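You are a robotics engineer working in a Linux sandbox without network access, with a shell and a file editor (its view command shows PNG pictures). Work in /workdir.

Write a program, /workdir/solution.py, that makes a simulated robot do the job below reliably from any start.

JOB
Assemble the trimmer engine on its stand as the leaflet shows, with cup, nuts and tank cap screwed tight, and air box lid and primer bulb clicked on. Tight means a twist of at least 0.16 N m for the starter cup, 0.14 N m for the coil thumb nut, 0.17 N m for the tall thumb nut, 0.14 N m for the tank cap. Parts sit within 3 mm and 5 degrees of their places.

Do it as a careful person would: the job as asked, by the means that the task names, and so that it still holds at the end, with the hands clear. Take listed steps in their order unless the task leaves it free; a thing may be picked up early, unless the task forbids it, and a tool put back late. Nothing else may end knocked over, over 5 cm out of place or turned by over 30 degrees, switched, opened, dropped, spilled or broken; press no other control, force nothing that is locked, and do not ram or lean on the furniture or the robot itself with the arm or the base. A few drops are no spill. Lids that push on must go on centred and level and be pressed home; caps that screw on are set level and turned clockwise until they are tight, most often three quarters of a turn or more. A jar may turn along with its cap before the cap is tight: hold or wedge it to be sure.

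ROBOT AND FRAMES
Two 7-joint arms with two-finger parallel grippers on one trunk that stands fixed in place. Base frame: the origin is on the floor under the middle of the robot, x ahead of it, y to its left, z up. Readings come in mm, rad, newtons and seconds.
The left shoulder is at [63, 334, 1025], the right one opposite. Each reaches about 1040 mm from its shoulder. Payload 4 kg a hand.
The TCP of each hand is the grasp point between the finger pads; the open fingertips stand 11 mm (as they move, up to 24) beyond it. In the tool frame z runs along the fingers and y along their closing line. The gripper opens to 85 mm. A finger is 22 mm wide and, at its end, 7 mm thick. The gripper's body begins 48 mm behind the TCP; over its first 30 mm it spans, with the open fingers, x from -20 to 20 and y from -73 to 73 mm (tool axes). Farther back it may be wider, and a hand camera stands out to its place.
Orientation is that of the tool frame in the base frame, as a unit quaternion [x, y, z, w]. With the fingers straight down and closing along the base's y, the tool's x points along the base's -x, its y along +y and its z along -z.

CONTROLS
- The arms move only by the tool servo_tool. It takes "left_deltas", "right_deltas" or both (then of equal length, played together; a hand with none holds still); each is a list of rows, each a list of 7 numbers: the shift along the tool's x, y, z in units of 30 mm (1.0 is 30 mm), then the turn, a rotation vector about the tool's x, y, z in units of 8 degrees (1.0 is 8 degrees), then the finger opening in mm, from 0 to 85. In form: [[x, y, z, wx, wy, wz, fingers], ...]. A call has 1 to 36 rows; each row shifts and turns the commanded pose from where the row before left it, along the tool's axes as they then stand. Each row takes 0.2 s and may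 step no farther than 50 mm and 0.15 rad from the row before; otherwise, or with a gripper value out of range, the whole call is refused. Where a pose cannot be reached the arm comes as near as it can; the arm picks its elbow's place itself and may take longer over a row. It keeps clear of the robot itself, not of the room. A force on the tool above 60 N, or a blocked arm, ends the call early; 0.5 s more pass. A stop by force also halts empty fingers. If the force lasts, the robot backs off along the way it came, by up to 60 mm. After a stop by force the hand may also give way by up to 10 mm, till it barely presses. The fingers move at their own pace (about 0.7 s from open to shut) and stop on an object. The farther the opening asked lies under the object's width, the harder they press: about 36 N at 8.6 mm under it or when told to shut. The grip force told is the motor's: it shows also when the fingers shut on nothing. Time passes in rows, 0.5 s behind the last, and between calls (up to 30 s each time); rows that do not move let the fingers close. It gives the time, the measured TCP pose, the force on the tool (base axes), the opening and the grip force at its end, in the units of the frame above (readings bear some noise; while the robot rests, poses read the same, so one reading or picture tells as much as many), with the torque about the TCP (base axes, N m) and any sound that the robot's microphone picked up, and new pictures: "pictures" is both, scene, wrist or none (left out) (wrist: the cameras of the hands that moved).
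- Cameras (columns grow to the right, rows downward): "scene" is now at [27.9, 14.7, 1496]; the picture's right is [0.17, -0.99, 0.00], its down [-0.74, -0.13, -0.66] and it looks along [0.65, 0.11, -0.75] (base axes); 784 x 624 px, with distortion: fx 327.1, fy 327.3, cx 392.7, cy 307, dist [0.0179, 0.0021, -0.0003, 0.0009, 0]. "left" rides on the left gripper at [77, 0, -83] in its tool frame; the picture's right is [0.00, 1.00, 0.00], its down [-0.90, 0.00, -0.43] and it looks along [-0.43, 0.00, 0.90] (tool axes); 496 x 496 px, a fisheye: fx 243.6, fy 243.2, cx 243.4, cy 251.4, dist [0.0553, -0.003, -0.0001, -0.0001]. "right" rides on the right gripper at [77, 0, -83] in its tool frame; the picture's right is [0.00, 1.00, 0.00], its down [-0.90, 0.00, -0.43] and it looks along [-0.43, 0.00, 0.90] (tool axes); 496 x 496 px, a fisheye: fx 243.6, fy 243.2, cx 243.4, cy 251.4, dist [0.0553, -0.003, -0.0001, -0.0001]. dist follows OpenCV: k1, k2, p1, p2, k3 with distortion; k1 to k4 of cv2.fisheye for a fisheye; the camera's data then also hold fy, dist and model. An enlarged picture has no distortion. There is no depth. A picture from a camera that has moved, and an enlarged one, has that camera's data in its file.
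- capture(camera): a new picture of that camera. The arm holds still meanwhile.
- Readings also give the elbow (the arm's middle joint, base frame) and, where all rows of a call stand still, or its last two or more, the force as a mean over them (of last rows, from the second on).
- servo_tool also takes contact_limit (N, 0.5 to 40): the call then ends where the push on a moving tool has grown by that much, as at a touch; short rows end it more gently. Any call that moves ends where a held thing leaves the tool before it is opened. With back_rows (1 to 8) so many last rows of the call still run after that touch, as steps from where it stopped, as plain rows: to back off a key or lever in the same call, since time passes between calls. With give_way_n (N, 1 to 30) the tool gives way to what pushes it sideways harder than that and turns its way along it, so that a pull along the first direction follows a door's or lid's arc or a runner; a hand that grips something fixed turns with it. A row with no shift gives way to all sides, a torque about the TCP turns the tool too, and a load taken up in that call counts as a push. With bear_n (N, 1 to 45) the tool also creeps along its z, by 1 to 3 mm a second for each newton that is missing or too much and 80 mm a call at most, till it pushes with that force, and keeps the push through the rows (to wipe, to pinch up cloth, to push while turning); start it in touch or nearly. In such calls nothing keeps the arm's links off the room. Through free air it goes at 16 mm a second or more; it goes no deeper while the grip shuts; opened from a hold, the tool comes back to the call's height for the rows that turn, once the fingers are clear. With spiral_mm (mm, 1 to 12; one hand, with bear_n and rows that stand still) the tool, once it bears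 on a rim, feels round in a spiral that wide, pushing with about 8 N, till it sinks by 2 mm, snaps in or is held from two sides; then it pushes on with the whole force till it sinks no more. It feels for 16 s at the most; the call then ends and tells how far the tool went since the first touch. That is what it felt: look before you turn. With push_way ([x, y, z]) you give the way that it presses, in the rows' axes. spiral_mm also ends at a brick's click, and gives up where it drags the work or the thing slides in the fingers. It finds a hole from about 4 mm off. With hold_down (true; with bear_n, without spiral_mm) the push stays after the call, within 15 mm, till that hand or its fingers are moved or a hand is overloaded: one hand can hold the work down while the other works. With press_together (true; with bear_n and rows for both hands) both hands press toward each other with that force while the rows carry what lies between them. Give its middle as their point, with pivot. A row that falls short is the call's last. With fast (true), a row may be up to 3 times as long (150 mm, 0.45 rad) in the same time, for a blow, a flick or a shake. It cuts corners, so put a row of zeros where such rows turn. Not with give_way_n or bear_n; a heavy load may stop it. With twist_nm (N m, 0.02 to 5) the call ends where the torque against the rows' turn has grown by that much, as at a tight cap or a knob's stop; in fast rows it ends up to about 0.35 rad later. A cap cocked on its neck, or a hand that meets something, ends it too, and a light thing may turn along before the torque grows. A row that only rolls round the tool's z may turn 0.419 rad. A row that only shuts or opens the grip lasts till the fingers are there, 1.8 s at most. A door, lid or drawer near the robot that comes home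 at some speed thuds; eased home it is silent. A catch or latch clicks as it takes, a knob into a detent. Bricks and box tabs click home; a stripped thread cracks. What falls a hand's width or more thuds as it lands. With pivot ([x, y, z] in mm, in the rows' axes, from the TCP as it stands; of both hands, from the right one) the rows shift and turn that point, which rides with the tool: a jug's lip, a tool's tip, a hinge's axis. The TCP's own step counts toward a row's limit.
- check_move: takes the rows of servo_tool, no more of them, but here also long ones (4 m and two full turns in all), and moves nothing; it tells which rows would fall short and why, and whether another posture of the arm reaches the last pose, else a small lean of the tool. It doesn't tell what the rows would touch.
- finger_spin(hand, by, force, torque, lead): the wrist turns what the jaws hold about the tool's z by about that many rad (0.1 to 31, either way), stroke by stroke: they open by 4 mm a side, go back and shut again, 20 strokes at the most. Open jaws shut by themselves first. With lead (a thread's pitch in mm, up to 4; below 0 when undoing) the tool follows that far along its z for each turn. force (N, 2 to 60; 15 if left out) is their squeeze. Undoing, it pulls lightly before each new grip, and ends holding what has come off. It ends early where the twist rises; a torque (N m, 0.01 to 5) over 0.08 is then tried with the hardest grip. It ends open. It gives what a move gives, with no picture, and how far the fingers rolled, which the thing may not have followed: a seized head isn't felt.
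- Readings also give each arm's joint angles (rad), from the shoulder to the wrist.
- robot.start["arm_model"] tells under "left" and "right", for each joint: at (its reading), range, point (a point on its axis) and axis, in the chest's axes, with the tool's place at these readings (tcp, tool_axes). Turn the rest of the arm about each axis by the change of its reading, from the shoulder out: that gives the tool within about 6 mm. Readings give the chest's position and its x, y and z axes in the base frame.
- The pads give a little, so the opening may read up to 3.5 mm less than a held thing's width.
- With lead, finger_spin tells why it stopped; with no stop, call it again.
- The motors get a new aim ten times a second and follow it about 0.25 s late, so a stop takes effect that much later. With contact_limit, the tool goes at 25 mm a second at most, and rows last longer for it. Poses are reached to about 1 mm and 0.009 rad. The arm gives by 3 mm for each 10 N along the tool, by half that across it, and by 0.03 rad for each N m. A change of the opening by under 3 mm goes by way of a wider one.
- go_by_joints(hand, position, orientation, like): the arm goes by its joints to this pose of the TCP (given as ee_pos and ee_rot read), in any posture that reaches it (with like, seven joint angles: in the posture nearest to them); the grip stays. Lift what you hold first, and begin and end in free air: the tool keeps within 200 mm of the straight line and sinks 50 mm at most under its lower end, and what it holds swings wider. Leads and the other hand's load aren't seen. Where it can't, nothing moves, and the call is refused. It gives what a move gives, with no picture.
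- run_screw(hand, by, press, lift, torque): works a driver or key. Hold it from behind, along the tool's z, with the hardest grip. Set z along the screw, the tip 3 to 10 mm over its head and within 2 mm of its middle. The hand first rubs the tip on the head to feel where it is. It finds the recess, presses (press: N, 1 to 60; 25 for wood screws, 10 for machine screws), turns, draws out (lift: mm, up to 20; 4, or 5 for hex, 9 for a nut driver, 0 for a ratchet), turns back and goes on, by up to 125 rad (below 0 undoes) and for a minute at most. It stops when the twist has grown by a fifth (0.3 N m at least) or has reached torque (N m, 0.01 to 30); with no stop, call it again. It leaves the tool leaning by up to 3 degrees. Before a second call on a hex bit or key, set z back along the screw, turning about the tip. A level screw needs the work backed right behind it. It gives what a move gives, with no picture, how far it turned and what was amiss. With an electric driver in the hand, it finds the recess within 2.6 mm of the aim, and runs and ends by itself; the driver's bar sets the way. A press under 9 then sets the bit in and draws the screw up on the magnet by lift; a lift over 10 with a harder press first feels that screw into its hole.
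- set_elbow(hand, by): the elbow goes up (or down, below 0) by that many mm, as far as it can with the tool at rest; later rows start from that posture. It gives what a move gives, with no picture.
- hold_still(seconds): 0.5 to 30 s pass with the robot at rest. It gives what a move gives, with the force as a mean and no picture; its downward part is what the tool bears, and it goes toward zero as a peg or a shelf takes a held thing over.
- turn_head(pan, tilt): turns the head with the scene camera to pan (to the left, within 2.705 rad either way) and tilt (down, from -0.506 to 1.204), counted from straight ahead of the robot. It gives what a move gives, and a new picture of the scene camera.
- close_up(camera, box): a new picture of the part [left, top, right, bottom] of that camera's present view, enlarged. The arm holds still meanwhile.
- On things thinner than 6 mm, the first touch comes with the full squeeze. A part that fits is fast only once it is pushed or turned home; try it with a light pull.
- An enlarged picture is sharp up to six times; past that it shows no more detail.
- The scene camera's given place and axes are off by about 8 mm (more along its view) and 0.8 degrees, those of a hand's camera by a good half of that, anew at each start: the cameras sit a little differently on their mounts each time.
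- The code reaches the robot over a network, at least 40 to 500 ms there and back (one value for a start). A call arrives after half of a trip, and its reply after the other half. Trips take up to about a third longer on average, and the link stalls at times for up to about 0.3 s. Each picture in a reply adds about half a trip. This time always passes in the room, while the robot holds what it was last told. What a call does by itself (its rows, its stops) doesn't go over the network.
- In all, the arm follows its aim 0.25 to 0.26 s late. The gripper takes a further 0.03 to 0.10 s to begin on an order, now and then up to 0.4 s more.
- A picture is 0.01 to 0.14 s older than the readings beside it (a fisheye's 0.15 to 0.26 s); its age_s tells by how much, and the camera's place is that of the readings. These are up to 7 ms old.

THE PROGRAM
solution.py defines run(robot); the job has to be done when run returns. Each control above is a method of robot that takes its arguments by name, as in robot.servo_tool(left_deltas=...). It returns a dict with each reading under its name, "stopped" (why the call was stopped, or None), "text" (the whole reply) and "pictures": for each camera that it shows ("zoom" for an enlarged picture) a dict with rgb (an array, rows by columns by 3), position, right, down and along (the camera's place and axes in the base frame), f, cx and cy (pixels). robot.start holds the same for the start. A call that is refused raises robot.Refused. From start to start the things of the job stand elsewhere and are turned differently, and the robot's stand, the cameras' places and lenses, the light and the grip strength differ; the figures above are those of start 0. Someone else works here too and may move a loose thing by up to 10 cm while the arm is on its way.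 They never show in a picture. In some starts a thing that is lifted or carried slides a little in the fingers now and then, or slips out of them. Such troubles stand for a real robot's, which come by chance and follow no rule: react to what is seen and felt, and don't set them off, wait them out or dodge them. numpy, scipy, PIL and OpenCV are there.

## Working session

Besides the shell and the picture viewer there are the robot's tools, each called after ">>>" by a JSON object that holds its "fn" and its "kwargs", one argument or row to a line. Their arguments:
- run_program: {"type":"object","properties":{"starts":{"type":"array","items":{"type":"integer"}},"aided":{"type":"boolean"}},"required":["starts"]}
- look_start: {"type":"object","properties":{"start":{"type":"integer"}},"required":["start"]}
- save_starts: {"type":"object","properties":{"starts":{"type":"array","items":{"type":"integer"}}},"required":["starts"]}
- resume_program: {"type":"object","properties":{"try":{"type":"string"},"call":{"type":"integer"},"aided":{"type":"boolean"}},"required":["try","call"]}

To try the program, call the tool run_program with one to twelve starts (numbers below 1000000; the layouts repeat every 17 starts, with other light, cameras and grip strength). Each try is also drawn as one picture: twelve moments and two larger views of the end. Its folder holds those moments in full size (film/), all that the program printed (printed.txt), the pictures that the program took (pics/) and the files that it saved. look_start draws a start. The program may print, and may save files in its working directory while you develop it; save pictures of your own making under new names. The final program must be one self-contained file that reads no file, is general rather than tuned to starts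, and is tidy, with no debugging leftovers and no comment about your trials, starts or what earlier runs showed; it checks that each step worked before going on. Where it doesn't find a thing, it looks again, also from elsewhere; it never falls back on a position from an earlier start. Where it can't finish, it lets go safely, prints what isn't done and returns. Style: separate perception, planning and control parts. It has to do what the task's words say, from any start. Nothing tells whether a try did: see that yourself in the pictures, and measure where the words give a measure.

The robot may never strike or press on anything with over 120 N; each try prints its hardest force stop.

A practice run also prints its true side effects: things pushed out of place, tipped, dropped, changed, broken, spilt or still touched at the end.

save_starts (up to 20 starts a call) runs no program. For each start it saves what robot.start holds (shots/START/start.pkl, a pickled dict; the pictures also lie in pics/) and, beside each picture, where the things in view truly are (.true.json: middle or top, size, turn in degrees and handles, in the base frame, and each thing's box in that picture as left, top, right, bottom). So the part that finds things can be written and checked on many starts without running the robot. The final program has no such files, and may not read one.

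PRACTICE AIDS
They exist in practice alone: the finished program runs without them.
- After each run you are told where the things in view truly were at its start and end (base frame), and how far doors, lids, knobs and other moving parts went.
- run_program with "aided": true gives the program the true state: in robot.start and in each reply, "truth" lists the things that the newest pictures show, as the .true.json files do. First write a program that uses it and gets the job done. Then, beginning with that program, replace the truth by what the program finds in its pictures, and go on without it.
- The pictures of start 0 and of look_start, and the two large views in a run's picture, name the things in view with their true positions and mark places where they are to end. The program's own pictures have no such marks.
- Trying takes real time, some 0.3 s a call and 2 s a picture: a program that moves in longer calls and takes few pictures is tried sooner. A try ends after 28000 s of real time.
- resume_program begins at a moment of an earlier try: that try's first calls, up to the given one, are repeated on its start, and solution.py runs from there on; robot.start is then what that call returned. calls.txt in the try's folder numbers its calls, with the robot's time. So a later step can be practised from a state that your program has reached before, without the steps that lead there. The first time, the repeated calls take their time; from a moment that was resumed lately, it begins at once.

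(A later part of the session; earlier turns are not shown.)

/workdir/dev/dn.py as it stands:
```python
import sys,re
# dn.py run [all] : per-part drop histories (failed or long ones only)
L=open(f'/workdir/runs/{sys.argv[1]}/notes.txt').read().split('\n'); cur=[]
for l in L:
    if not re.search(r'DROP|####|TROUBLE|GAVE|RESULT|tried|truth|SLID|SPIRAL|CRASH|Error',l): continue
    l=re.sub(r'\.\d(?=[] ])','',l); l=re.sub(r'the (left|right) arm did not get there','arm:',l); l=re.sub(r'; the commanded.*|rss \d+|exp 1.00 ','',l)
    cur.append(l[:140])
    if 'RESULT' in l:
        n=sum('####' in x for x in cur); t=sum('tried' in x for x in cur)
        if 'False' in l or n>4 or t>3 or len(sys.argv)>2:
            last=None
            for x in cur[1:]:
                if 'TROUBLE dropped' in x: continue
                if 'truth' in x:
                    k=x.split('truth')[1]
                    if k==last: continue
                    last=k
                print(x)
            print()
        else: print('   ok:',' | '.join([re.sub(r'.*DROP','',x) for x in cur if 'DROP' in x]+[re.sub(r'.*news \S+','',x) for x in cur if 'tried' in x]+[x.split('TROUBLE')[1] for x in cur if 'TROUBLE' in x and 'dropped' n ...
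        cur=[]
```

```bash
cd /workdir && for s in 38 39 41 42 43; do echo "== $s"; python3 dev/dn.py 031_start$s; done
```

```text
== 38
   ok:  flywheel 8/18 [593 197 778] |  [585 212 770] 0
   ok:  starter cup 9/13 [653 126 852] |  [693 100 827] 180 |  [506 172 747] 0
   ok:  coil spacer 5/17 [668 128 856] |  [649 182 754] 90 |  [561 179 746] 90 |  [798 -211 744] 0
234: DROP coil spacer 7/11 [706 72 856]
246:    truth [([699, 63, 829], 90), ([757, 126, 805], 0)]
246: tried [757 74 805] 0.29 news 0.00 [755 55 806] 90
252: tried [707 64 823] 0.96 news 0.70 [698 62 829] 91
252: #### 3 coil spacer Carrying left tilt 6 6 grip 14 to [558 93 747] 91 from [699 68 829] 91
275:    truth [([563, 89, 746], 90), ([757, 126, 805], 0)]
275: tried [566 89 743] 0.95 news 0.82 [562 88 746] 90
275: #### 3 coil spacer Carrying right tilt 12 56 grip 14 to [561 447 742] 22 from [565 84 747] 90
303:    truth [([561, 449, 745], 180), ([757, 126, 805], 0)]
303: tried [564 451 743] 0.98 news 0.90 [561 448 744] 0
303: #### 3 coil spacer Placing left tilt 12 12 grip 14 to [757 74 800] 0 from [561 449 740] 0
319: RESULT 3 coil spacer True 214 s 

   ok:  ignition coil 7/18 [587 -24 758] |  [582 -34 749] 0
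   ok:  coil thumb nut 10/15 [675 100 856] |  [660 97 834] 1
418: DROP coil thumb nut 6/11 [686 109 856]
430:    truth [([616, 192, 748], 75), ([757, 126, 834], 0)]
430: tried [613 189 748] 0.95 news 0.94 [615 191 748] 73
430: #### 6 coil thumb nut Carrying left tilt 33 48 grip 19.60 to [771 -211 740] 0 from [619 201 746] 73
438: TROUBLE the fingers did not shut on it
449:    truth [([615, 194, 749], 90), ([757, 126, 834], 0)]
449: tried [612 193 748] 0.91 news 0.95 [614 193 749] 90
449: #### 6 coil thumb nut Carrying left tilt 32 50 grip 19.60 to [770 -209 741] 10 from [616 205 749] 90
476:    truth [([770, -209, 751], 0), ([757, 126, 834], 0)]
476: tried [777 -211 748] 0.96 news 1.00 [769 -208 750] 0
476: #### 6 coil thumb nut Placing right tilt 24 24 grip 19.60 to [757 74 818] 0 from [770 -209 740] 0
495: #### 6 coil thumb nut Screwing left tilt 12 12 grip 19.60 to [757 74 818] 0 from [757 74 823] 0
495: RESULT 6 coil thumb nut True 172 s 

   ok:  primer bulb 13/17 [660 -38 801] |  [690 -16 796] 1 |  [649 -45 757] 0
   ok:  air filter 6/12 [759 -92 792] |  [749 -106 748] 0
   ok:  air box lid 9/14 [729 -95 812] |  [717 -116 749] 0
   ok:  tank mount 12/17 [693 268 774] |  [676 282 749] 0
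   ok:  tank mount 12/19 [623 314 749] |  [616 331 749] 0
   ok:  fuel tank 7/27 [658 433 801] |  [643 404 772] 0
   ok:  tank cap 8/21 [631 401 750] |  [644 374 749] 0
803: DROP fan cover 7/16 [717 217 878]
815:    truth [([726, 396, 803], 90)]
815: tried [755 424 764] 0.86 news 0.93 [725 395 802] 90
815: #### 14 fan cover Carrying left tilt 18 18 grip 54 to [687 382 809] 90 from [723 359 809] 90
820: TROUBLE the fingers met something beside it
830: tried [755 424 764] 0.45 news 0.92 [730 386 803] 90
836: tried [670 376 851] 0.87 news 0.93 [725 395 802] 90
836: #### 14 fan cover Carrying left tilt 18 18 grip 54 to [687 382 809] 90 from [723 359 809] 90
842: TROUBLE the fingers met something beside it
852:    truth [([724, 396, 803], 90)]
852: tried [755 424 764] 0.48 news 0.91 [722 397 804] 86
858: tried [670 376 851] 0.81 news 0.92 [723 395 802] 90
858: #### 14 fan cover Pushing left tilt 6 6 grip 0 to [675 406 809] 90 from [722 359 809] 90
875:    truth [([690, 500, 772], 172)]
875: tried [680 496 764] 0.90 news 1.00 [689 499 772] 172
875: #### 14 fan cover Pushing left tilt 6 6 grip 0 to [627 522 806] 172 from [674 495 806] 172
890:    truth [([650, 515, 772], 172)]
890: tried [640 507 764] 0.91 news 1.00 [649 514 772] 172
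890: #### 14 fan cover Pushing left tilt 6 6 grip 0 to [568 510 806] 172 from [634 510 806] 172
905:    truth [([611, 514, 772], 173)]
905: tried [601 505 764] 0.90 news 1.00 [611 513 772] 173
905: #### 14 fan cover Pushing left tilt 6 6 grip 0 to [529 509 805] 173 from [595 509 805] 173
920:    truth [([572, 510, 771], 180)]
920: tried [561 503 764] 0.91 news 1.00 [572 509 771] 180
920: #### 14 fan cover Pushing left tilt 6 6 grip 0 to [517 503 803] 180 from [553 503 803] 180
935:    truth [([553, 507, 771], 180)]
935: tried [545 500 764] 0.92 news 1.00 [552 506 772] 180
935: #### 14 fan cover Pushing left tilt 6 6 grip 0 to [516 437 803] 180 from [533 500 803] 180
950:    truth [([523, 466, 771], 180)]
950: tried [529 457 764] 0.90 news 1.00 [523 464 771] 180
950: #### 14 fan cover Pushing left tilt 6 6 grip 0 to [520 405 803] 180 from [503 468 803] 180
965:    truth [([541, 417, 771], 180)]
965: tried [541 414 764] 0.92 news 1.00 [540 416 772] 180
965: #### 14 fan cover Pushing left tilt 6 6 grip 0 to [520 484 803] 180 from [520 418 803] 180
974: GAVE UP fan cover too long
978: RESULT 14 fan cover False 647 s 

== 39
   ok:  flywheel 7/16 [634 210 856] |  [621 334 753] 0 |  [595 228 759] 6 |  it is not where it was
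   ok:  starter cup 9/15 [634 132 827] |  [628 134 754] 0
197:    truth [([729, 449, 746], 90), ([607, -9, 745], 0)]
203: tried [954 -43 778] 0.66 exp 0.96 news 0.15 [964 -43 754] 90
210: tried [729 448 746] 0.96 news 0.11 [729 448 746] 90
210: #### 12 fuel tank Carrying left tilt 12 12 grip 31 to [551 315 739] 0 from [745 495 739] 0
232:    truth [([551, 314, 773], 0)]
232: tried [532 339 765] 0.81 news 0.91 [551 314 772] 0
232: #### 2 coil spacer Carrying left tilt 6 6 grip 10.00 to [699 460 746] 90 from [734 447 746] 90
254:    truth [([702, 465, 746], 90), ([607, -9, 745], 0)]
254: tried [710 471 742] 0.94 news 0.83 [701 464 746] 91
254: #### 2 coil spacer Pushing left tilt 6 6 grip 0 to [653 413 747] 91 from [700 460 747] 91
269:    truth [([671, 456, 746], 90), ([607, -9, 745], 0)]
269: tried [679 462 742] 0.93 news 0.86 [670 456 746] 90
269: #### 2 coil spacer Carrying left tilt 12 56 grip 14 to [850 -254 742] 22 from [667 452 746] 90
292:    truth [([850, -255, 745], 180), ([607, -9, 745], 0)]
292: tried [853 -257 742] 1.00 news 0.93 [849 -255 744] 0
292: #### 2 coil spacer Placing right tilt 28 28 grip 14 to [757 126 799] 0 from [849 -256 739] 0
301: DROP coil spacer 11/23 [781 -140 765]
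313:    truth [([785, -155, 746], 90), ([607, -9, 745], 0)]
313: tried [788 -158 743] 0.91 news 0.89 [784 -155 746] 90
313: #### 2 coil spacer Carrying right tilt 18 18 grip 10.00 to [547 18 746] 90 from [782 -151 746] 90
335:    truth [([551, 17, 746], 90), ([607, -9, 745], 0)]
335: tried [556 16 742] 0.92 news 0.83 [550 16 746] 90
335: #### 2 coil spacer Carrying right tilt 18 18 grip 14 to [551 20 746] 90 from [555 14 746] 90
345: SLID
361:    truth [([552, 15, 746], 90), ([607, -9, 745], 0)]
361: tried [554 16 743] 0.93 news 0.80 [552 15 746] 90
361: #### 2 coil spacer Carrying left tilt 12 56 grip 14 to [850 -254 742] 22 from [553 20 746] 90
383:    truth [([851, -252, 745], 180), ([607, -9, 745], 0)]
383: tried [855 -254 743] 1.00 news 0.92 [850 -252 744] 0
383: #### 2 coil spacer Placing right tilt 28 28 grip 14 to [757 126 799] 0 from [850 -252 739] 0
400: RESULT 2 coil spacer True 584 s 

413: DROP coil spacer 5/13 [683 13 878]
425:    truth [([757, 126, 805], 180), ([690, 57, 753], 0)]
425: tried [662 54 780] 0.25 exp 0.64 news 0.27 [670 57 785] 86
431: tried [653 61 779] 0.00 exp 0.67 news 0.25 [672 69 751] 0
437: tried [661 54 790] 0.19 exp 0.75 news 0.00 [668 59 797] 64
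443: tried [710 30 755] 0.25 exp 0.83 news 0.00 [707 24 756] 107
493: tried [948 93 814] 0.53 news 0.40 [956 99 790] 90
499: tried [711 50 820] 0.62 exp 0.93 news 0.30 [710 51 806] 90
505: tried [906 295 790] 0.72 news 0.66 [912 306 790] 67
505: #### 3 coil spacer Carrying left tilt 42 42 grip 14 to [698 498 746] 67 from [908 306 788] 67
510: TROUBLE the fingers met something beside it
520: tried [662 54 780] 0.44 news 0.00 [680 50 806] 90
526: tried [653 61 779] 0.27 exp 0.64 news 0.62 [667 59 775] 63
532: tried [661 54 790] 0.41 news 0.00 [677 51 806] 90
584: tried [967 90 826] 0.67 news 0.81 [971 87 823] 47
584: #### 3 coil spacer Pushing left tilt 50 50 grip 0 to [911 54 820] 47 from [968 87 820] 47
599: tried [662 54 780] 0.13 exp 0.65 news 0.00 [678 64 804] 0
605: tried [653 61 779] 0.38 news 0.00 [661 62 806] 90
611: tried [661 54 790] 0.16 exp 0.68 news 0.00 [679 63 804] 0
617: tried [915 56 747] 0.49 news 0.05 [937 68 746] 90
668: tried [943 109 802] 0.58 exp 0.88 news 0.96 [944 116 766] 90
674: tried [986 102 862] 0.71 news 0.00 [992 112 861] 61
674: GAVE UP coil spacer too long
678: RESULT 3 coil spacer False 631 s 

   ok:  primer bulb 10/17 [646 -96 768] |  [644 -105 749] 0
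   ok:  air filter 6/8 [761 -16 806] |  [767 -16 755] 0 |  [755 -98 748] 0
781: DROP air box lid 10/14 [750 -54 812]
793:    truth [([678, -167, 750], 180)]
793: tried [761 -16 799] 0.66 news 0.00 [760 -15 798] 2
799: tried [674 -161 747] 0.88 news 0.95 [677 -167 749] 180
799: #### 9 air box lid Carrying right tilt 42 36 grip 55.50 to [614 -216 777] 102 from [678 -167 760] 180
827:    truth [([601, -256, 750], 180)]
827: tried [594 -248 747] 0.88 news 0.98 [599 -256 749] 180
827: #### 9 air box lid Carrying right tilt 42 36 grip 55.50 to [588 -218 777] 102 from [600 -257 760] 180
854:    truth [([556, -246, 750], 180)]
854: tried [545 -241 747] 0.87 news 1.00 [555 -246 749] 180
854: #### 9 air box lid Carrying right tilt 36 42 grip 55.50 to [578 -234 777] 102 from [555 -246 760] 180
881:    truth [([592, -195, 750], 180)]
881: tried [583 -190 747] 0.86 news 0.92 [591 -194 749] 180
881: #### 9 air box lid Carrying right tilt 42 36 grip 55.50 to [588 -218 777] 102 from [591 -195 760] 180
908:    truth [([556, -245, 750], 180)]
908: tried [545 -239 746] 0.86 news 1.00 [554 -245 749] 180
908: #### 9 air box lid Carrying right tilt 36 42 grip 55.50 to [578 -234 777] 102 from [555 -245 760] 180
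935:    truth [([576, -230, 774], 90)]
935: tried [596 -238 746] 0.92 news 0.98 [575 -230 773] 90
935: #### 9 air box lid Carrying right tilt 30 34 grip 55.50 to [610 -229 754] 26 from [572 -240 773] 90
962:    truth [([613, -224, 750], 0)]
962: tried [606 -237 746] 0.97 news 0.75 [611 -224 749] 0
962: #### 9 air box lid Placing right tilt 16 16 grip 55.50 to [761 -16 789] 0 from [612 -224 739] 0
978: SPIRAL at [-0.39 -0.25 0.18 0.01 0.02 0.28] F [-1 -1 6] M [0.02 -0.02 0.01] 55.60 heard: snap | stopped in row 2 (right hand): it sank 
981: RESULT 9 air box lid True 487 s 

   ok:  tank mount 10/23 [626 368 766] |  [624 380 748] 0
   ok:  tank mount 7/16 [640 351 757] |  [629 367 749] 1
== 41
   ok:  flywheel 18/22 [656 144 878] |  [648 388 753] 0 |  [682 100 778] 38 |  [564 153 753] 0 |  it is not where it was
   ok:  starter cup 7/15 [593 127 792] |  [577 136 747] 0
163: DROP coil spacer 8/15 [641 127 848]
175:    truth [([618, 59, 745], 0), ([645, 98, 754], 90)]
175: tried [639 95 760] 0.67 news 0.91 [633 102 764] 80
181: tried [639 105 760] 0.64 news 0.86 [632 103 765] 82
187: tried [639 98 775] 0.57 news 0.24 [633 86 751] 0
187: #### 2 coil spacer Pushing right tilt 19 19 grip 0 to [575 86 764] 80 from [638 103 764] 80
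207: tried [639 95 761] 0.99 exp 0.76 news 1.00 [645 97 753] 90
207: GAVE UP coil spacer no hand can get at it
211: RESULT 2 coil spacer False 182 s 

226: DROP coil spacer 11/11 [757 74 844]
238:    truth [([830, 41, 753], 0), ([645, 98, 754], 90)]
238: tried [757 74 804] 0.28 news 0.06 [766 55 806] 90
244: tried [836 42 750] 0.97 news 0.96 [830 40 751] 0
244: #### 3 coil spacer Pushing right tilt 34 34 grip 0 to [824 17 747] 0 from [830 40 747] 0
261:    truth [([819, 21, 753], 0), ([645, 98, 754], 90)]
261: tried [826 21 751] 0.93 news 0.62 [818 20 751] 0
261: #### 3 coil spacer Carrying right tilt 24 24 grip 14 to [790 -97 739] 0 from [819 20 747] 0
284:    truth [([791, -96, 745], 0), ([645, 98, 754], 90)]
284: tried [796 -96 743] 0.87 news 0.93 [790 -96 744] 0
284: #### 3 coil spacer Placing right tilt 24 24 grip 14 to [757 74 799] 0 from [791 -96 739] 0
297: SPIRAL at [2 1 -1 -2 1 -1] F [-0.19 -0.43 6] M [0.17 -0.12 0.11] 13.30 
310:    truth [([757, 74, 805], 0), ([645, 98, 754], 90)]
310: tried [757 74 804] 0.96 news 0.71 [757 72 804] 0
310: RESULT 3 coil spacer True 252 s 

   ok:  primer bulb 6/12 [635 -67 756] |  [623 -84 749] 0
   ok:  air filter 8/12 [734 -69 802] |  [767 -15 755] 0 |  [726 -79 748] 0 |  [669 -125 748] 0
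434: DROP air box lid 13/15 [762 -16 816]
446:    truth [([778, -109, 750], 180)]
446: tried [762 -16 799] 0.53 news 0.00 [761 -15 800] 4
452: tried [773 -105 747] 0.74 news 0.99 [778 -108 749] 180
452: #### 9 air box lid Carrying right tilt 24 54 grip 67.60 to [609 373 771] 102 from [779 -109 760] 180
478:    truth [([608, 377, 768], 90)]
478: tried [622 392 746] 0.38 news 0.96 [608 372 767] 90
484: tried [563 388 747] 0.42 news 1.00 [601 375 767] 90
490: tried [590 371 788] 0.77 news 0.98 [608 376 767] 90
490: #### 9 air box lid Carrying left tilt 30 34 grip 67.60 to [578 349 751] 26 from [607 366 767] 90
518:    truth [([583, 359, 750], 0)]
518: tried [582 360 746] 0.93 news 0.99 [582 357 749] 0
518: #### 9 air box lid Placing left tilt 16 16 grip 55.50 to [762 -16 789] 0 from [583 358 739] 0
534: RESULT 9 air box lid True 341 s 

   ok:  tank mount 6/20 [598 371 748] |  [587 387 748] 0
   ok:  tank mount 9/16 [644 314 749] |  [639 337 748] 0
   ok:  fuel tank 18/20 [715 222 800] |  [708 237 788] 73 |  [882 501 772] 0
   ok:  tank cap 11/19 [644 307 790] |  [636 324 748] 0
   ok:  fan cover 11/16 [712 185 878] |  [741 235 812] 30
   ok:  pull starter 12/22 [759 -83 817] |  [746 -117 759] 4
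   ok:  tall thumb nut 13/31 [599 -14 750] |  [601 -19 750] 72 |  [638 412 751] 0
   ok:  tall thumb nut 9/17 [709 -16 852] |  [767 -74 750] 73 |  [670 -246 751] 0
== 42
   ok:  flywheel 10/17 [631 219 848] |  [615 219 770] 25
   ok:  starter cup 12/16 [656 98 852] |  [693 99 827] 180 |  [598 146 747] 0
151: DROP coil spacer 9/12 [728 130 862]
163:    truth [([713, 128, 828], 0), ([558, -1, 745], 0)]
163: tried [757 126 805] 0.04 exp 0.74 news 0.10 [760 127 797] 69
169: tried [742 134 803] 0.11 exp 0.68 news 0.29 [735 125 795] 74
175: tried [591 182 744] 0.00 news 0.68 [591 182 746] 90
181: tried [713 129 831] 0.99 news 0.65 [712 128 826] 1
181: #### 2 coil spacer Placing left tilt 8 8 grip 14 to [757 126 800] 0 from [713 128 822] 1
196: RESULT 2 coil spacer True 124 s 

   ok:  coil spacer 11/14 [738 74 853] |  [746 75 804] 0
   ok:  ignition coil 12/19 [639 20 878] |  [640 13 756] 0
   ok:  coil thumb nut 9/21 [596 75 763] |  [591 64 750] 0
   ok:  coil thumb nut 10/14 [700 66 865] |  [754 80 808] 76 |  [632 -82 748] 76 |  [570 -124 750] 0
   ok:  primer bulb 9/16 [667 -54 796] |  [690 -15 796] 0 |  [602 -65 749] 90 |  [598 382 749] 0
   ok:  air filter 8/11 [746 -44 802] |  [768 -15 756] 0 |  [733 -70 753] 13 |  [646 -95 748] 0 |  it is not where it was
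544: DROP air box lid 12/16 [731 -42 814]
556:    truth [([715, -136, 760], 164)]
556: tried [761 -16 799] 0.62 news 0.00 [761 -14 799] 3
562: tried [713 -131 747] 0.89 news 0.93 [715 -135 760] 165
562: #### 9 air box lid Carrying right tilt 30 34 grip 55.50 to [576 -177 777] 102 from [713 -134 770] 165
588:    truth [([548, -207, 750], 180)]
588: tried [536 -207 747] 0.88 news 0.99 [548 -207 749] 180
588: #### 9 air box lid Carrying right tilt 36 42 grip 55.50 to [566 -223 777] 102 from [548 -207 760] 180
615:    truth [([578, -182, 750], 180)]
615: tried [573 -171 747] 0.89 news 0.98 [578 -181 749] 180
615: #### 9 air box lid Carrying right tilt 42 36 grip 55.50 to [576 -207 777] 102 from [578 -181 760] 180
643:    truth [([545, -235, 750], 180)]
643: tried [535 -227 747] 0.89 news 0.99 [544 -235 749] 180
643: #### 9 air box lid Carrying right tilt 42 36 grip 67.60 to [576 -207 771] 102 from [545 -235 760] 180
668:    truth [([573, -210, 768], 90)]
668: tried [574 -212 747] 0.97 news 0.81 [572 -209 767] 90
668: #### 9 air box lid Carrying right tilt 18 18 grip 20.30 to [559 -211 767] 90 from [580 -203 767] 90
692:    truth [([568, -213, 768], 90)]
692: tried [585 -214 747] 0.96 news 0.91 [568 -212 768] 90
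692: #### 9 air box lid Carrying right tilt 30 34 grip 67.60 to [568 -218 752] 26 from [559 -210 768] 90
717:    truth [([571, -211, 750], 0)]
717: tried [571 -208 747] 0.99 news 0.96 [570 -210 749] 0
717: #### 9 air box lid Placing right tilt 16 16 grip 55.50 to [761 -16 789] 0 from [571 -210 740] 0
730: SPIRAL at [1 -0.47 -1 0.72 -4 0.18] F [0.74 -1 7] M [-0.12 0.11 -0.04] 55.60 heard: snap | stopped in row 2 (right hand): it sank and b
733: RESULT 9 air box lid True 502 s 

   ok:  tank mount 12/17 [716 250 787] |  [769 223 756] 0 |  [713 261 756] 0
   ok:  tank mount 12/22 [582 424 756] |  [580 443 749] 0
835: DROP fuel tank 16/18 [715 222 800]
847:    truth [([735, 260, 781], 71)]
847: tried [715 222 800] 0.84 news 0.98 [734 260 780] 71
847: #### 12 fuel tank Carrying left tilt 6 6 grip 31 to [545 -134 769] 71 from [723 289 770] 71
869:    truth [([566, -150, 768], 90)]
869: tried [558 -160 766] 0.71 news 0.96 [566 -149 767] 90
869: #### 12 fuel tank Carrying right tilt 36 44 grip 31 to [568 -159 744] 10 from [541 -128 767] 90
875: TROUBLE the fingers met something beside it
886:    truth [([565, -149, 768], 90)]
886: tried [557 -160 765] 0.69 news 0.96 [565 -148 767] 90
886: #### 12 fuel tank Carrying right tilt 36 44 grip 31 to [568 -159 744] 10 from [540 -127 767] 90
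892: TROUBLE the fingers met something beside it
903:    truth [([564, -148, 768], 90)]
903: tried [555 -161 765] 0.74 news 0.96 [563 -147 767] 90
903: #### 12 fuel tank Pushing left tilt 6 6 grip 0 to [538 -193 767] 90 from [538 -127 767] 90
919:    truth [([569, -174, 768], 90)]
919: tried [551 -162 765] 0.76 news 0.96 [568 -172 767] 92
919: #### 12 fuel tank Carrying right tilt 49 34 grip 31 to [573 -180 745] 10 from [548 -147 769] 92
945:    truth [([570, -184, 773], 0)]
945: tried [554 -175 765] 0.91 news 0.93 [569 -183 772] 0
945: #### 12 fuel tank Placing left tilt 8 8 grip 31 to [715 222 767] 0 from [570 -183 740] 0
962: SPIRAL at [-0.44 -0.31 0.44 0.07 -0.67 -0.73] F [-1 0.50 4] M [0.04 0.01 0.00] 31.50 stopped in row 2 (left hand): it sank and bears ag
965: RESULT 12 fuel tank True 373 s 

   ok:  tank cap 8/20 [615 370 751] |  [635 340 748] 0
== 43
   ok:  flywheel 5/18 [605 274 767] |  [597 289 758] 6
   ok:  starter cup 7/15 [588 152 766] |  [584 157 747] 0
   ok:  coil spacer 11/16 [672 142 876] |  [522 299 746] 90 |  [573 318 746] 90 |  [752 -280 745] 1
235: DROP coil spacer 11/12 [757 74 844]
248:    truth [([757, 126, 805], 0), ([814, 57, 753], 180)]
248: tried [757 74 805] 0.09 news 0.00 [757 72 804] 0
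254: tried [820 53 750] 0.97 news 0.18 [812 57 752] 0
254: #### 3 coil spacer Pushing right tilt 27 27 grip 0 to [809 62 747] 0 from [813 57 747] 0
270:    truth [([757, 126, 805], 0), ([811, 58, 753], 180)]
270: tried [817 53 750] 0.97 exp 0.99 news 0.11 [810 58 752] 0
270: #### 3 coil spacer Pushing right tilt 27 27 grip 0 to [806 62 747] 0 from [810 58 747] 0
286: tried [816 53 751] 0.99 exp 0.99 news 0.10 [808 58 752] 0
286: #### 3 coil spacer Pushing right tilt 27 27 grip 0 to [804 62 747] 0 from [808 58 747] 0
302:    truth [([757, 126, 805], 0), ([808, 58, 753], 180)]
302: tried [816 53 751] 0.98 exp 0.99 news 0.09 [807 58 752] 0
302: #### 3 coil spacer Pushing right tilt 27 27 grip 0 to [803 62 747] 0 from [808 58 747] 0
318:    truth [([757, 126, 805], 0), ([806, 58, 753], 180)]
318: tried [814 53 751] 0.96 exp 0.99 news 0.07 [805 58 752] 0
318: #### 3 coil spacer Pushing right tilt 38 38 grip 0 to [801 63 747] 0 from [806 58 747] 0
334: tried [801 63 755] 0.97 exp 0.97 news 0.00 [803 60 752] 0
334: #### 3 coil spacer Pushing right tilt 38 38 grip 0 to [801 66 747] 0 from [804 61 747] 0
354:    truth [([757, 126, 805], 0), ([804, 61, 753], 180)]
354: tried [801 66 755] 0.99 exp 0.95 news 0.00 [803 61 752] 0
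354: #### 3 coil spacer Pushing right tilt 38 38 grip 0 to [801 66 747] 0 from [804 61 747] 0
372: tried [801 67 755] 0.97 exp 0.92 news 0.00 [802 62 752] 0
372: #### 3 coil spacer Pushing right tilt 38 38 grip 0 to [800 68 747] 0 from [803 62 747] 0
390:    truth [([757, 126, 805], 0), ([803, 63, 753], 180)]
390: tried [801 68 755] 0.96 exp 0.89 news 0.00 [802 63 752] 0
437: tried [808 62 751] 0.95 exp 0.93 news 0.89 [802 63 752] 0
437: #### 3 coil spacer Pushing right tilt 38 38 grip 0 to [799 68 747] 0 from [802 63 747] 0
455: tried [799 67 755] 0.99 exp 0.90 news 0.00 [802 63 752] 0
455: #### 3 coil spacer Pushing right tilt 38 38 grip 0 to [799 69 747] 0 from [802 63 747] 0
467: GAVE UP coil spacer too long
471: RESULT 3 coil spacer False 632 s 

485: DROP primer bulb 11/17 [622 -104 766]
497:    truth []
497: tried [620 -103 747] 0.80 news 0.92 [618 -104 749] 90
497: #### 7 primer bulb Carrying right tilt 18 18 grip 20.10 to [539 87 750] 90 from [619 -94 750] 90
519: tried [544 79 747] 0.63 news 0.93 [543 78 749] 0
519: #### 7 primer bulb Placing right tilt 8 8 grip 21 to [691 -16 786] 0 from [544 79 740] 0
528: TROUBLE it is not where it was
538: tried [544 77 747] 0.66 news 0.91 [544 77 749] 0
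544: tried [534 76 761] 0.68 news 0.92 [544 76 749] 0
544: #### 7 primer bulb Placing right tilt 8 8 grip 21 to [691 -16 786] 0 from [544 77 740] 0
557: TROUBLE it sits oddly in the fingers
567: tried [544 76 747] 0.65 news 0.91 [544 76 749] 0
573: tried [535 75 761] 0.69 news 0.91 [544 76 749] 90
573: #### 7 primer bulb Carrying left tilt 24 45 grip 21 to [663 -278 743] 21 from [538 83 750] 90
582: SLID
602: tried [663 -277 747] 0.96 news 0.84 [663 -277 749] 0
602: #### 7 primer bulb Placing right tilt 8 8 grip 21 to [691 -16 786] 0 from [664 -278 740] 0
617: RESULT 7 primer bulb True 303 s 

   ok:  air filter 10/11 [761 -16 806] |  [749 -21 756] 0 |  [752 -64 755] 16 |  [543 108 748] 0
702: DROP air box lid 12/13 [761 -16 816]
714:    truth [([714, -123, 750], 180)]
714: tried [761 -16 799] 0.64 news 0.00 [761 -15 799] 2
720: tried [707 -121 747] 0.84 news 0.97 [714 -124 750] 179
720: #### 9 air box lid Carrying right tilt 30 49 grip 55.50 to [897 -108 777] 102 from [714 -124 761] 179
748:    truth [([900, -106, 774], 90)]
748: tried [925 -108 748] 0.87 news 0.97 [900 -106 774] 90
748: #### 9 air box lid Carrying right tilt 42 42 grip 55.50 to [630 -260 773] 90 from [893 -114 775] 90
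773:    truth [([634, -251, 774], 90)]
773: tried [642 -258 747] 0.78 news 0.96 [634 -251 774] 90
773: #### 9 air box lid Carrying right tilt 30 34 grip 55.50 to [631 -247 754] 26 from [631 -261 775] 90
798:    truth [([636, -253, 750], 0)]
798: tried [635 -256 747] 0.75 news 0.98 [635 -253 749] 0
798: #### 9 air box lid Placing right tilt 16 16 grip 55.50 to [761 -16 789] 0 from [636 -253 740] 0
815: RESULT 9 air box lid True 314 s 

828: DROP tank mount 9/21 [699 408 810]
840:    truth [([567, 443, 749], 0), ([681, 409, 748], 111)]
840: tried [680 408 747] 0.84 news 0.98 [680 408 748] 110
840: #### 10 tank mount Carrying left tilt 21 21 grip 19.20 to [600 371 752] 110 from [680 400 752] 110
862:    truth [([567, 443, 749], 0), ([604, 379, 748], 111)]
862: tried [603 376 746] 0.87 news 0.98 [603 378 748] 112
862: #### 10 tank mount Carrying left tilt 30 58 grip 21 to [750 -280 744] 24 from [600 371 752] 112
888:    truth [([567, 443, 749], 0), ([750, -280, 749], 0)]
888: tried [746 -279 747] 0.94 news 0.94 [750 -280 750] 0
888: #### 10 tank mount Carrying right tilt 12 12 grip 21 to [634 -251 740] 0 from [750 -281 741] 0
910:    truth [([567, 443, 749], 0), ([633, -251, 749], 0)]
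910: tried [631 -250 746] 0.89 news 0.94 [633 -251 750] 0
910: #### 10 tank mount Placing left tilt 24 24 grip 12 to [769 221 760] 0 from [633 -251 741] 0
930: RESULT 10 tank mount True 236 s 

943: DROP tank mount 12/15 [665 229 787]
955:    truth [([685, 289, 748], 111), ([769, 222, 769], 0)]
955: tried [661 221 769] 0.32 news 0.00 [654 218 769] 0
961: tried [685 288 747] 0.74 news 1.00 [684 288 748] 111
961: #### 14 fan cover Carrying left tilt 12 12 grip 54 to [743 396 740] 0 from [719 343 740] 0
966: TROUBLE the fingers met something beside it
976:    truth [([739, 339, 771], 0)]
976: tried [738 339 748] 0.91 news 0.02 [738 339 771] 0
976: #### 14 fan cover Carrying left tilt 12 12 grip 54 to [743 397 740] 0 from [719 344 740] 0
981: TROUBLE the fingers met something beside it
991: tried [738 339 748] 0.91 news 0.03 [738 339 771] 0
991: #### 14 fan cover Carrying left tilt 12 12 grip 54 to [712 425 740] 0 from [719 344 740] 0
996: TROUBLE the fingers met something beside it
1006: tried [739 339 748] 0.87 news 0.03 [738 339 770] 0
1051: tried [797 363 764] 0.88 news 0.15 [738 339 771] 0
1051: #### 14 fan cover Carrying left tilt 12 12 grip 54 to [711 425 740] 0 from [719 344 740] 0
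1056: TROUBLE the fingers met something beside it
1066: tried [739 339 748] 0.88 news 0.03 [738 339 770] 0
1113: tried [794 363 764] 0.89 news 0.23 [739 339 771] 0
1119: tried [687 359 764] 0.90 news 0.23 [738 339 771] 0
1125: tried [617 241 764] 0.00 exp 0.81 news 0.15 [662 181 691] 104
1131: tried [727 3 777] 0.00 exp 0.73 news 0.21 [735 -21 727] 85
1131: #### 14 fan cover Carrying left tilt 12 12 grip 54 to [707 421 740] 0 from [719 344 740] 0
1136: TROUBLE the fingers met something beside it
1140: GAVE UP tank mount too long
1144: RESULT 11 tank mount False 632 s 
```

```bash
cd /workdir && cat dev/src/b_models.py; grep -ho 'rss [0-9]*' runs/031_start*/notes.txt | sort -k2 -n | tail -3
```

```text
# ======================================================================
# What the leaflet and the kit say: shapes, grips and the order of assembly
# ======================================================================

def pair(make):
    return [make(1), make(-1)]


# The stand's frame: origin on the bench under the crankshaft, x toward the cylinder, z up.
PLATE = Slab(235, 320, 1.5, 0, 7.5, at=(47.5, 5), edges='t')
STAND = Shape(
    PLATE,
    *[rod(6.8, 0, 8.2, at=(47.5 + a * 107.2, 5 + b * 149.9), edges='t') for a in (1, -1) for b in (1, -1)],
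    rod(76, 7, 55, edges=''),
    rod(112.7, 54, 60, soft=(0, 0.5), edges='t'),
    Slab(97.3, 94.6, 14, 54, 60, at=(48.65, 0), soft=(0, 0.5), edges='t'),
    Slab(20, 148, 10, 54, 60, edges=''),
    rod(37.9, 59, 60.6, edges='t'),
    *[rod(7.6, 59, 60.9, at=(a * 21.2, b * 30.8), edges='t') for a in (1, -1) for b in (1, -1)],
    rod(19.2, 59, 62.7, edges='t'),
    rod(12, 59, 91.1, soft=(0, 1), edges='s'),
    rod(8, 90, 104.2, soft=(0, 1.2), edges=''),
    *pair(lambda s: rod(5, 59, 92.3, at=(62, s * 26), soft=(0, 1), edges='s')),
    *pair(lambda s: rod(12, 59, 108.7, at=(0, s * 64), soft=(0, 0.8), edges='s')),
    *pair(lambda s: rod(6, 108, 130.5, at=(0, s * 64), soft=(0, 1), edges='')),
    Slab(44, 60, 2, 7, 62, at=(120.5, 0), edges=''),
    Slab(60, 14, 5, 26, 42, at=(145, 0), edges=''),
    Slab(58, 46, 6, 7, 50, at=(66, 62), edges=''),
    Slab(35.3, 33.2, 3, 25, 50.6, at=(65.4, -70.5), soft=(2, 2), edges='t'),
    Slab(60.8, 48.8, 5, 7, 54.2, at=(66, -116), soft=(0, 0.5), edges='t'),
    Slab(55.1, 43.3, 3, 46.2, 54.3, at=(66, -116), hole=True, edges=''),
    Slab(60, 28, 1, 7, 12, at=(10, -116), edges=''),
    Slab(40, 5, 2, 24, 33, at=(30, -77), pose=turn('z', 15), edges=''),
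    Slab(30, 5, 2, 24, 33, at=(6, -95), pose=turn('z', 70), edges=''),
    rod(23.4, 7, 46.3, at=(-4, -116), soft=(0, 0.6), edges='ts'),
    rod(7.7, 46, 53.3, at=(-4, -116), soft=(0, 1.5), edges='ts'),
    Slab(135.5, 26.4, 2, 7, 20, at=(20, 121.7), soft=(0, 0.8), edges='t'),
    Slab(24, 80, 2, 7, 18, at=(0, 75), edges=''),
    *pair(lambda s: rod(6, 19, 35.8, at=(20 + s * 54, 121.7), soft=(0, 1.2), edges='s')),
    spacing=4)

LEAFLET = Shape(Slab(302, 421, 0.5, -2, 0, pose=turn('y', -59.5) @ shift(151), edges='t'),
                Slab(150, 421, 0.5, 0, 3, at=(75, 0), edges=''), spacing=10)

# Colours against that of the bench, as logarithms: lightness, red over green, green over blue.
METAL, WHITE, GREY, SLATE, BLACK = (0.05, -0.03, 0), (0.45, -0.02, 0), (-0.5, -0.02, -0.03), (-0.85, -0.05, -0.14), (-1.35, -0.03, -0.06)
BEIGE, CREAM, GOLD, BRASS = (-0.1, 0.02, 0.04), (0, 0.03, 0.19), (-0.42, 0.1, 0.6), (-0.32, 0.19, 0.79)
YELLOW, ORANGE, BLUE, TEAL = (-0.35, 0.2, 1.65), (-0.28, 0.36, 0.75), (-0.41, -0.62, -0.56), (-0.37, -0.72, -0.13)


@dataclass(frozen=True)
class Grip:
    """Where the pads take a part: the width there, the height of the fingertips' lowest corner
    and of the top of the gripped face, the hand's heading on the part (None: any), the point
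    between the pads, how far that lies off their middle toward the camera's side, and the cost
    of using this grip rather than the best."""
    width: float
    low: float
    high: float
    heading: float = None
    at: tuple = (0.0, 0.0)
    aside: float = 0.0
    cost: float = 0.0


@dataclass(frozen=True, eq=False)
class Kind:
    """A sort of part. Its frame is at its foot, turned as on the stand.

    `period` is the turn after which it looks the same again (0: round); a `reversible` part is the same upside down.
    """
    name: str
    shape: Shape
    colour: tuple
    period: float
    grips: tuple
    reversible: bool = False

    @cached_property
    def rests(self):
        """The likeliest poses in which the part may lie on a floor at z = 0, its middle over the origin."""
        sides, turns = [-UP], np.array([turn('z', yaw)[:3, :3] for yaw in range(0, 360, self.period or 5)])
        for side in self.shape.resting_sides():
            new = np.max(turns @ side @ np.transpose(sides)) < math.cos(math.radians(13))
            if new and not (self.reversible and side[2] > 0.9):
                sides.append(side)
        poses = [on_floor(self.shape, turn('y', math.degrees(math.acos(np.clip(-z, -1, 1))))
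                          @ turn('z', -math.degrees(math.atan2(y, x))), (0, 0, 0)) for x, y, z in sides]
        return sorted(poses, key=lambda pose: apply(pose, self.shape.centre_of_mass)[2])[:6]

    @cached_property
    def attitudes(self):
        """Turns that cover all the ways in which the part may lie or lean."""
        return [turn('z', yaw) @ turn('y', tilt) @ turn('z', roll)
                for tilt in range(0, 91 if self.reversible else 181, 15) for yaw in range(0, 360, 15)
                for roll in np.linspace(0, self.period, max(1, round(self.period * math.sin(math.radians(tilt)) / 18)), False)]

    def headings(self, rest):
        """Turns about the vertical that cover all looks of the part in a resting pose."""
        period = self.period if abs(rest[2, 2]) > 0.99 else 360
        return np.arange(0, period or 1, np.clip(300 / self.shape.size, 7.5, 15))


def thumb_nut(stem, shoulder, head, height, hole):
    return Shape(rod(stem, 0, shoulder + 1, edges='bs'), rod(head, shoulder, height, soft=(0.5, 0.5)),
                 bore(hole, 0, height), spacing=1.5)


FLYWHEEL = Kind('flywheel', Shape(
    rod(87.6, 0, 11.3, soft=(0.5, 0.5)), rod(78, 1, 17, edges=''),
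    rod(33.9, 1, 28.6, soft=(0, 0.5), edges='ts'), bore(13.2, 0, 28.6, edges='t')), METAL, 0, (Grip(34, 19, 28),))
CUP = Kind('starter cup', Shape(
    rod(35, 0, 16.3, soft=(0.5, 0.5)), bore(28.9, 5.7, 16.3, edges='t'), bore(9.9, 0, 5.6), spacing=1.5),
    GOLD, 0, (Grip(35, 3, 16),))
SPACER = Kind('coil spacer', Shape(
    rod(14, 0, 10, soft=(0.3, 0.3)), bore(5.7, 0, 10), spacing=1.2),
    WHITE, 0, (Grip(14, 1.5, 10, aside=-2), Grip(14, 1.5, 10, aside=5, cost=6)), reversible=True)
COIL = Kind('ignition coil', Shape(
    Slab(17.9, 69.4, 4, 0, 8.6, soft=(0.3, 0.3)),
    Slab(33, 21.6, 3, 0, 19.3, at=(5.1, 0), soft=(2, 2)), mark(29, 17.6, 1, 19.3, at=(5.1, 0)),
    *pair(lambda s: Slab(20, 8.4, 0.1, 0, 8.6, at=(-9, s * 16.5))),
    *pair(lambda s: bore(6.5, 0, 8.6, at=(0, s * 26))), spacing=2),
    SLATE, 360, (Grip(21.6, 10, 18, 0, (3, 0)), Grip(69.4, 1.5, 8.6, 0, aside=-3, cost=40)))
COIL_NUT = Kind('coil thumb nut', thumb_nut(12.6, 12.8, 19.3, 22, 6.3), BRASS, 0, (Grip(19.6, 12, 22, aside=-2),))
BULB = Kind('primer bulb', Shape(
    rod(20.9, 0, 9, soft=(0.5, 0.5)), rod(19.8, 1, 20.1, soft=(0, 9.85), edges='ts'), spacing=1.5),
    TEAL, 0, (Grip(21, 1.5, 9),))
FILTER = Kind('air filter', Shape(
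    Slab(54, 42, 3, 0, 17.9, soft=(0.6, 0.6)), mark(47.2, 35.2, 0.3, 17.9)),
    ORANGE, 180, (Grip(42, 9.5, 18, 0), Grip(54, 9.5, 18, 90, cost=6)), reversible=True)
LID = Kind('air box lid', Shape(
    Slab(67.6, 55.5, 9, 0, 20.2, soft=(0.5, 2.5)), *[mark(2.8, 33.8, 1, 20.2, at=(7 * k, 0)) for k in range(-3, 4)],
    Slab(62.4, 50.4, 6.4, 0, 5, hole=True, edges='b'), Slab(56.5, 44.5, 3.5, 4.9, 17.5, hole=True, edges='tb')),
    GREY, 180, (Grip(55.5, 6, 18, 0), Grip(67.6, 6, 18, 90, cost=6)))
MOUNT = Kind('tank mount', Shape(
    rod(20.9, 0, 7.5, soft=(0.5, 0.5)), rod(11.9, 1, 19.2, soft=(0, 1.5), edges='ts'), bore(6.8, 0, 19.2),
    spacing=1.5), BLACK, 0, (Grip(12, 8.5, 18), Grip(21, 1.5, 7.5, aside=-4, cost=40)))
TANK = Kind('fuel tank', Shape(
    Slab(81.3, 55.3, 10, 0, 51.1, soft=(3, 5.4)), rod(30.5, 50, 66, soft=(0, 0.8), edges='s'),
    bore(24.8, 46, 66, edges='t'), Slab(129.7, 22, 11, 0, 5.3, soft=(0.3, 0.3)),
    *pair(lambda s: bore(13.1, 0, 5.3, at=(s * 54, 0)))),
    CREAM, 180, (Grip(55.3, 22, 46, 0), Grip(31, 53, 66, cost=6)))
CAP = Kind('tank cap', Shape(rod(40.6, 0, 18.5, soft=(0.5, 2)), bore(33.5, 0, 15, edges='b'), spacing=1.5),
           YELLOW, 0, (Grip(41, 4, 17),))
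COVER = Kind('fan cover', Shape(
    rod(105.7, 0, 52.9, soft=(0.3, 1.5)), Slab(93.7, 87.7, 12, 0, 52.9, at=(46.85, 0), soft=(0.3, 1.5)),
    rod(54.2, 52, 62.4, soft=(0, 0.8), edges='ts'), bore(44.1, 0, 62.4, edges='t'),
    Slab(17.9, 145.6, 8.95, 48.4, 52.9, soft=(0.3, 1)), *pair(lambda s: bore(7.2, 48.4, 52.9, at=(0, s * 64))),
    *[mark(3, 55.6, 1.4, 52.9, at=(59.8 + 8 * k, 0)) for k in range(4)],
    bore(100, 0, 48, edges='b'), Slab(88, 82, 9, 0, 48, at=(46.85, 0), hole=True, edges='b'), spacing=3.5),
    BLUE, 360, (Grip(54, 54, 62),))
STARTER = Kind('pull starter', Shape(
    rod(83.6, 0, 18.4, soft=(0.5, 4)), rod(49, 5, 31.7, soft=(0, 2), edges='s'), mark(45, 45, 22.5, 31.7),
    Slab(18.8, 146.6, 9.4, 0, 6, soft=(0.3, 0.3)), *pair(lambda s: bore(7.2, 0, 6, at=(0, s * 64))),
    bore(56, 0, 10, edges=''), rod(13.2, -24.2, 24.2, at=(-61.9, 0, 11.6), pose=turn('x', 90), soft=(0.6, 0.6)),
    rod(10.2, -58, -40, at=(0, 0, 11.6), pose=turn('y', 90), edges='s'), spacing=3),
    BEIGE, 360, (Grip(49, 20.5, 30),))
TALL_NUT = Kind('tall thumb nut', thumb_nut(13.4, 16.2, 23.6, 24.8, 6.5), BLACK, 0,
                (Grip(23.6, 9, 25, aside=-2), Grip(23.6, 13, 25, aside=-3, cost=6)))


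@dataclass(frozen=True)
class Thread:
    """The pitch of a thread and the twist (N m) at which it is tight."""
    pitch: float
    tight: float


@dataclass(frozen=True, eq=False)
class Step:
    """A part and its seat on the stand. It meets its pin `entry` above the seat, and slides down
    to `rest` above it; from there it is screwed on its `thread`, or pressed until it `clicks`."""
    kind: Kind
    seat: tuple
    entry: float
    rest: float = 0.0
    thread: Thread = None
    clicks: bool = False


STEPS = (
    Step(FLYWHEEL, (0, 0, 62.9), 41.5),
    Step(CUP, (0, 0, 92), 13, 4.2, Thread(1.25, 0.16)),
    *pair(lambda s: Step(SPACER, (62, s * 26, 60), 32.3)),
    Step(COIL, (62, 0, 70), 22.3),
    *pair(lambda s: Step(COIL_NUT, (62, s * 26, 78.2), 14, 4.8, Thread(0.8, 0.14))),
    Step(BULB, (-4, -116, 46), 7, 1, clicks=True),
    Step(FILTER, (66, -116, 46.2), 8),
    Step(LID, (66, -116, 49.2), 15, 1, clicks=True),
    *pair(lambda s: Step(MOUNT, (20 + s * 54, 121.7, 20), 15.8)),
    Step(TANK, (20, 121.7, 27.5), 11.7),
    Step(CAP, (20, 121.7, 79.3), 14.2, 6.7, Thread(3, 0.14)),
    Step(COVER, (0, 0, 60), 48),
    Step(STARTER, (0, 0, 113), 17.5),
    *pair(lambda s: Step(TALL_NUT, (0, s * 64, 119), 11.5, 6, Thread(1.0, 0.17))),
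)


# The hand, in the tool's frame.
CAMERA_MOUNT = shift(77, 0, -83) @ turn('y', -25.5) @ turn('z', 90)
WIDEST = 85.0
PAD_HALF_WIDTH = 11.0


def fingertip(gap):
    """How far the fingertips stand beyond the TCP: they swing forward as they close."""
    return math.sqrt(57.5 ** 2 - (gap / 2 - 5.6) ** 2) - 33.1


@lru_cache(maxsize=None)
def fingers_shape(gap):
    tip, half = fingertip(gap), gap / 2
    knuckle = 58 + gap / 5.5
    return Shape(
        *pair(lambda s: Slab(22, 7, 0.5, tip - 38, tip, at=(0, s * (half + 3.5)), edges='')),
        *pair(lambda s: Slab(20, 13, 0.5, tip - 40, tip - 16, at=(0, s * (half + 6.5)), edges='')),
        *pair(lambda s: Slab(28, 24, 2, tip - 56, tip - 36, at=(0, s * (half + 12)), edges='')),
        *pair(lambda s: Slab(38, 36, 2, tip - 70, tip - 50, at=(0, s * (half + 16)), edges='')),
        Slab(40, 2 * knuckle, 3, -80, min(tip - 62, -48), edges=''))


HAND_BODY = Shape(
    Slab(76, 130, 20, -150, -78, edges=''), rod(100, -330, -150, edges=''),
    Slab(50, 50, 5, -125, -72, at=(80, 0), edges=''), Slab(50, 100, 10, -200, -140, at=(60, 0), edges=''))
rss 593
rss 593
rss 593
```

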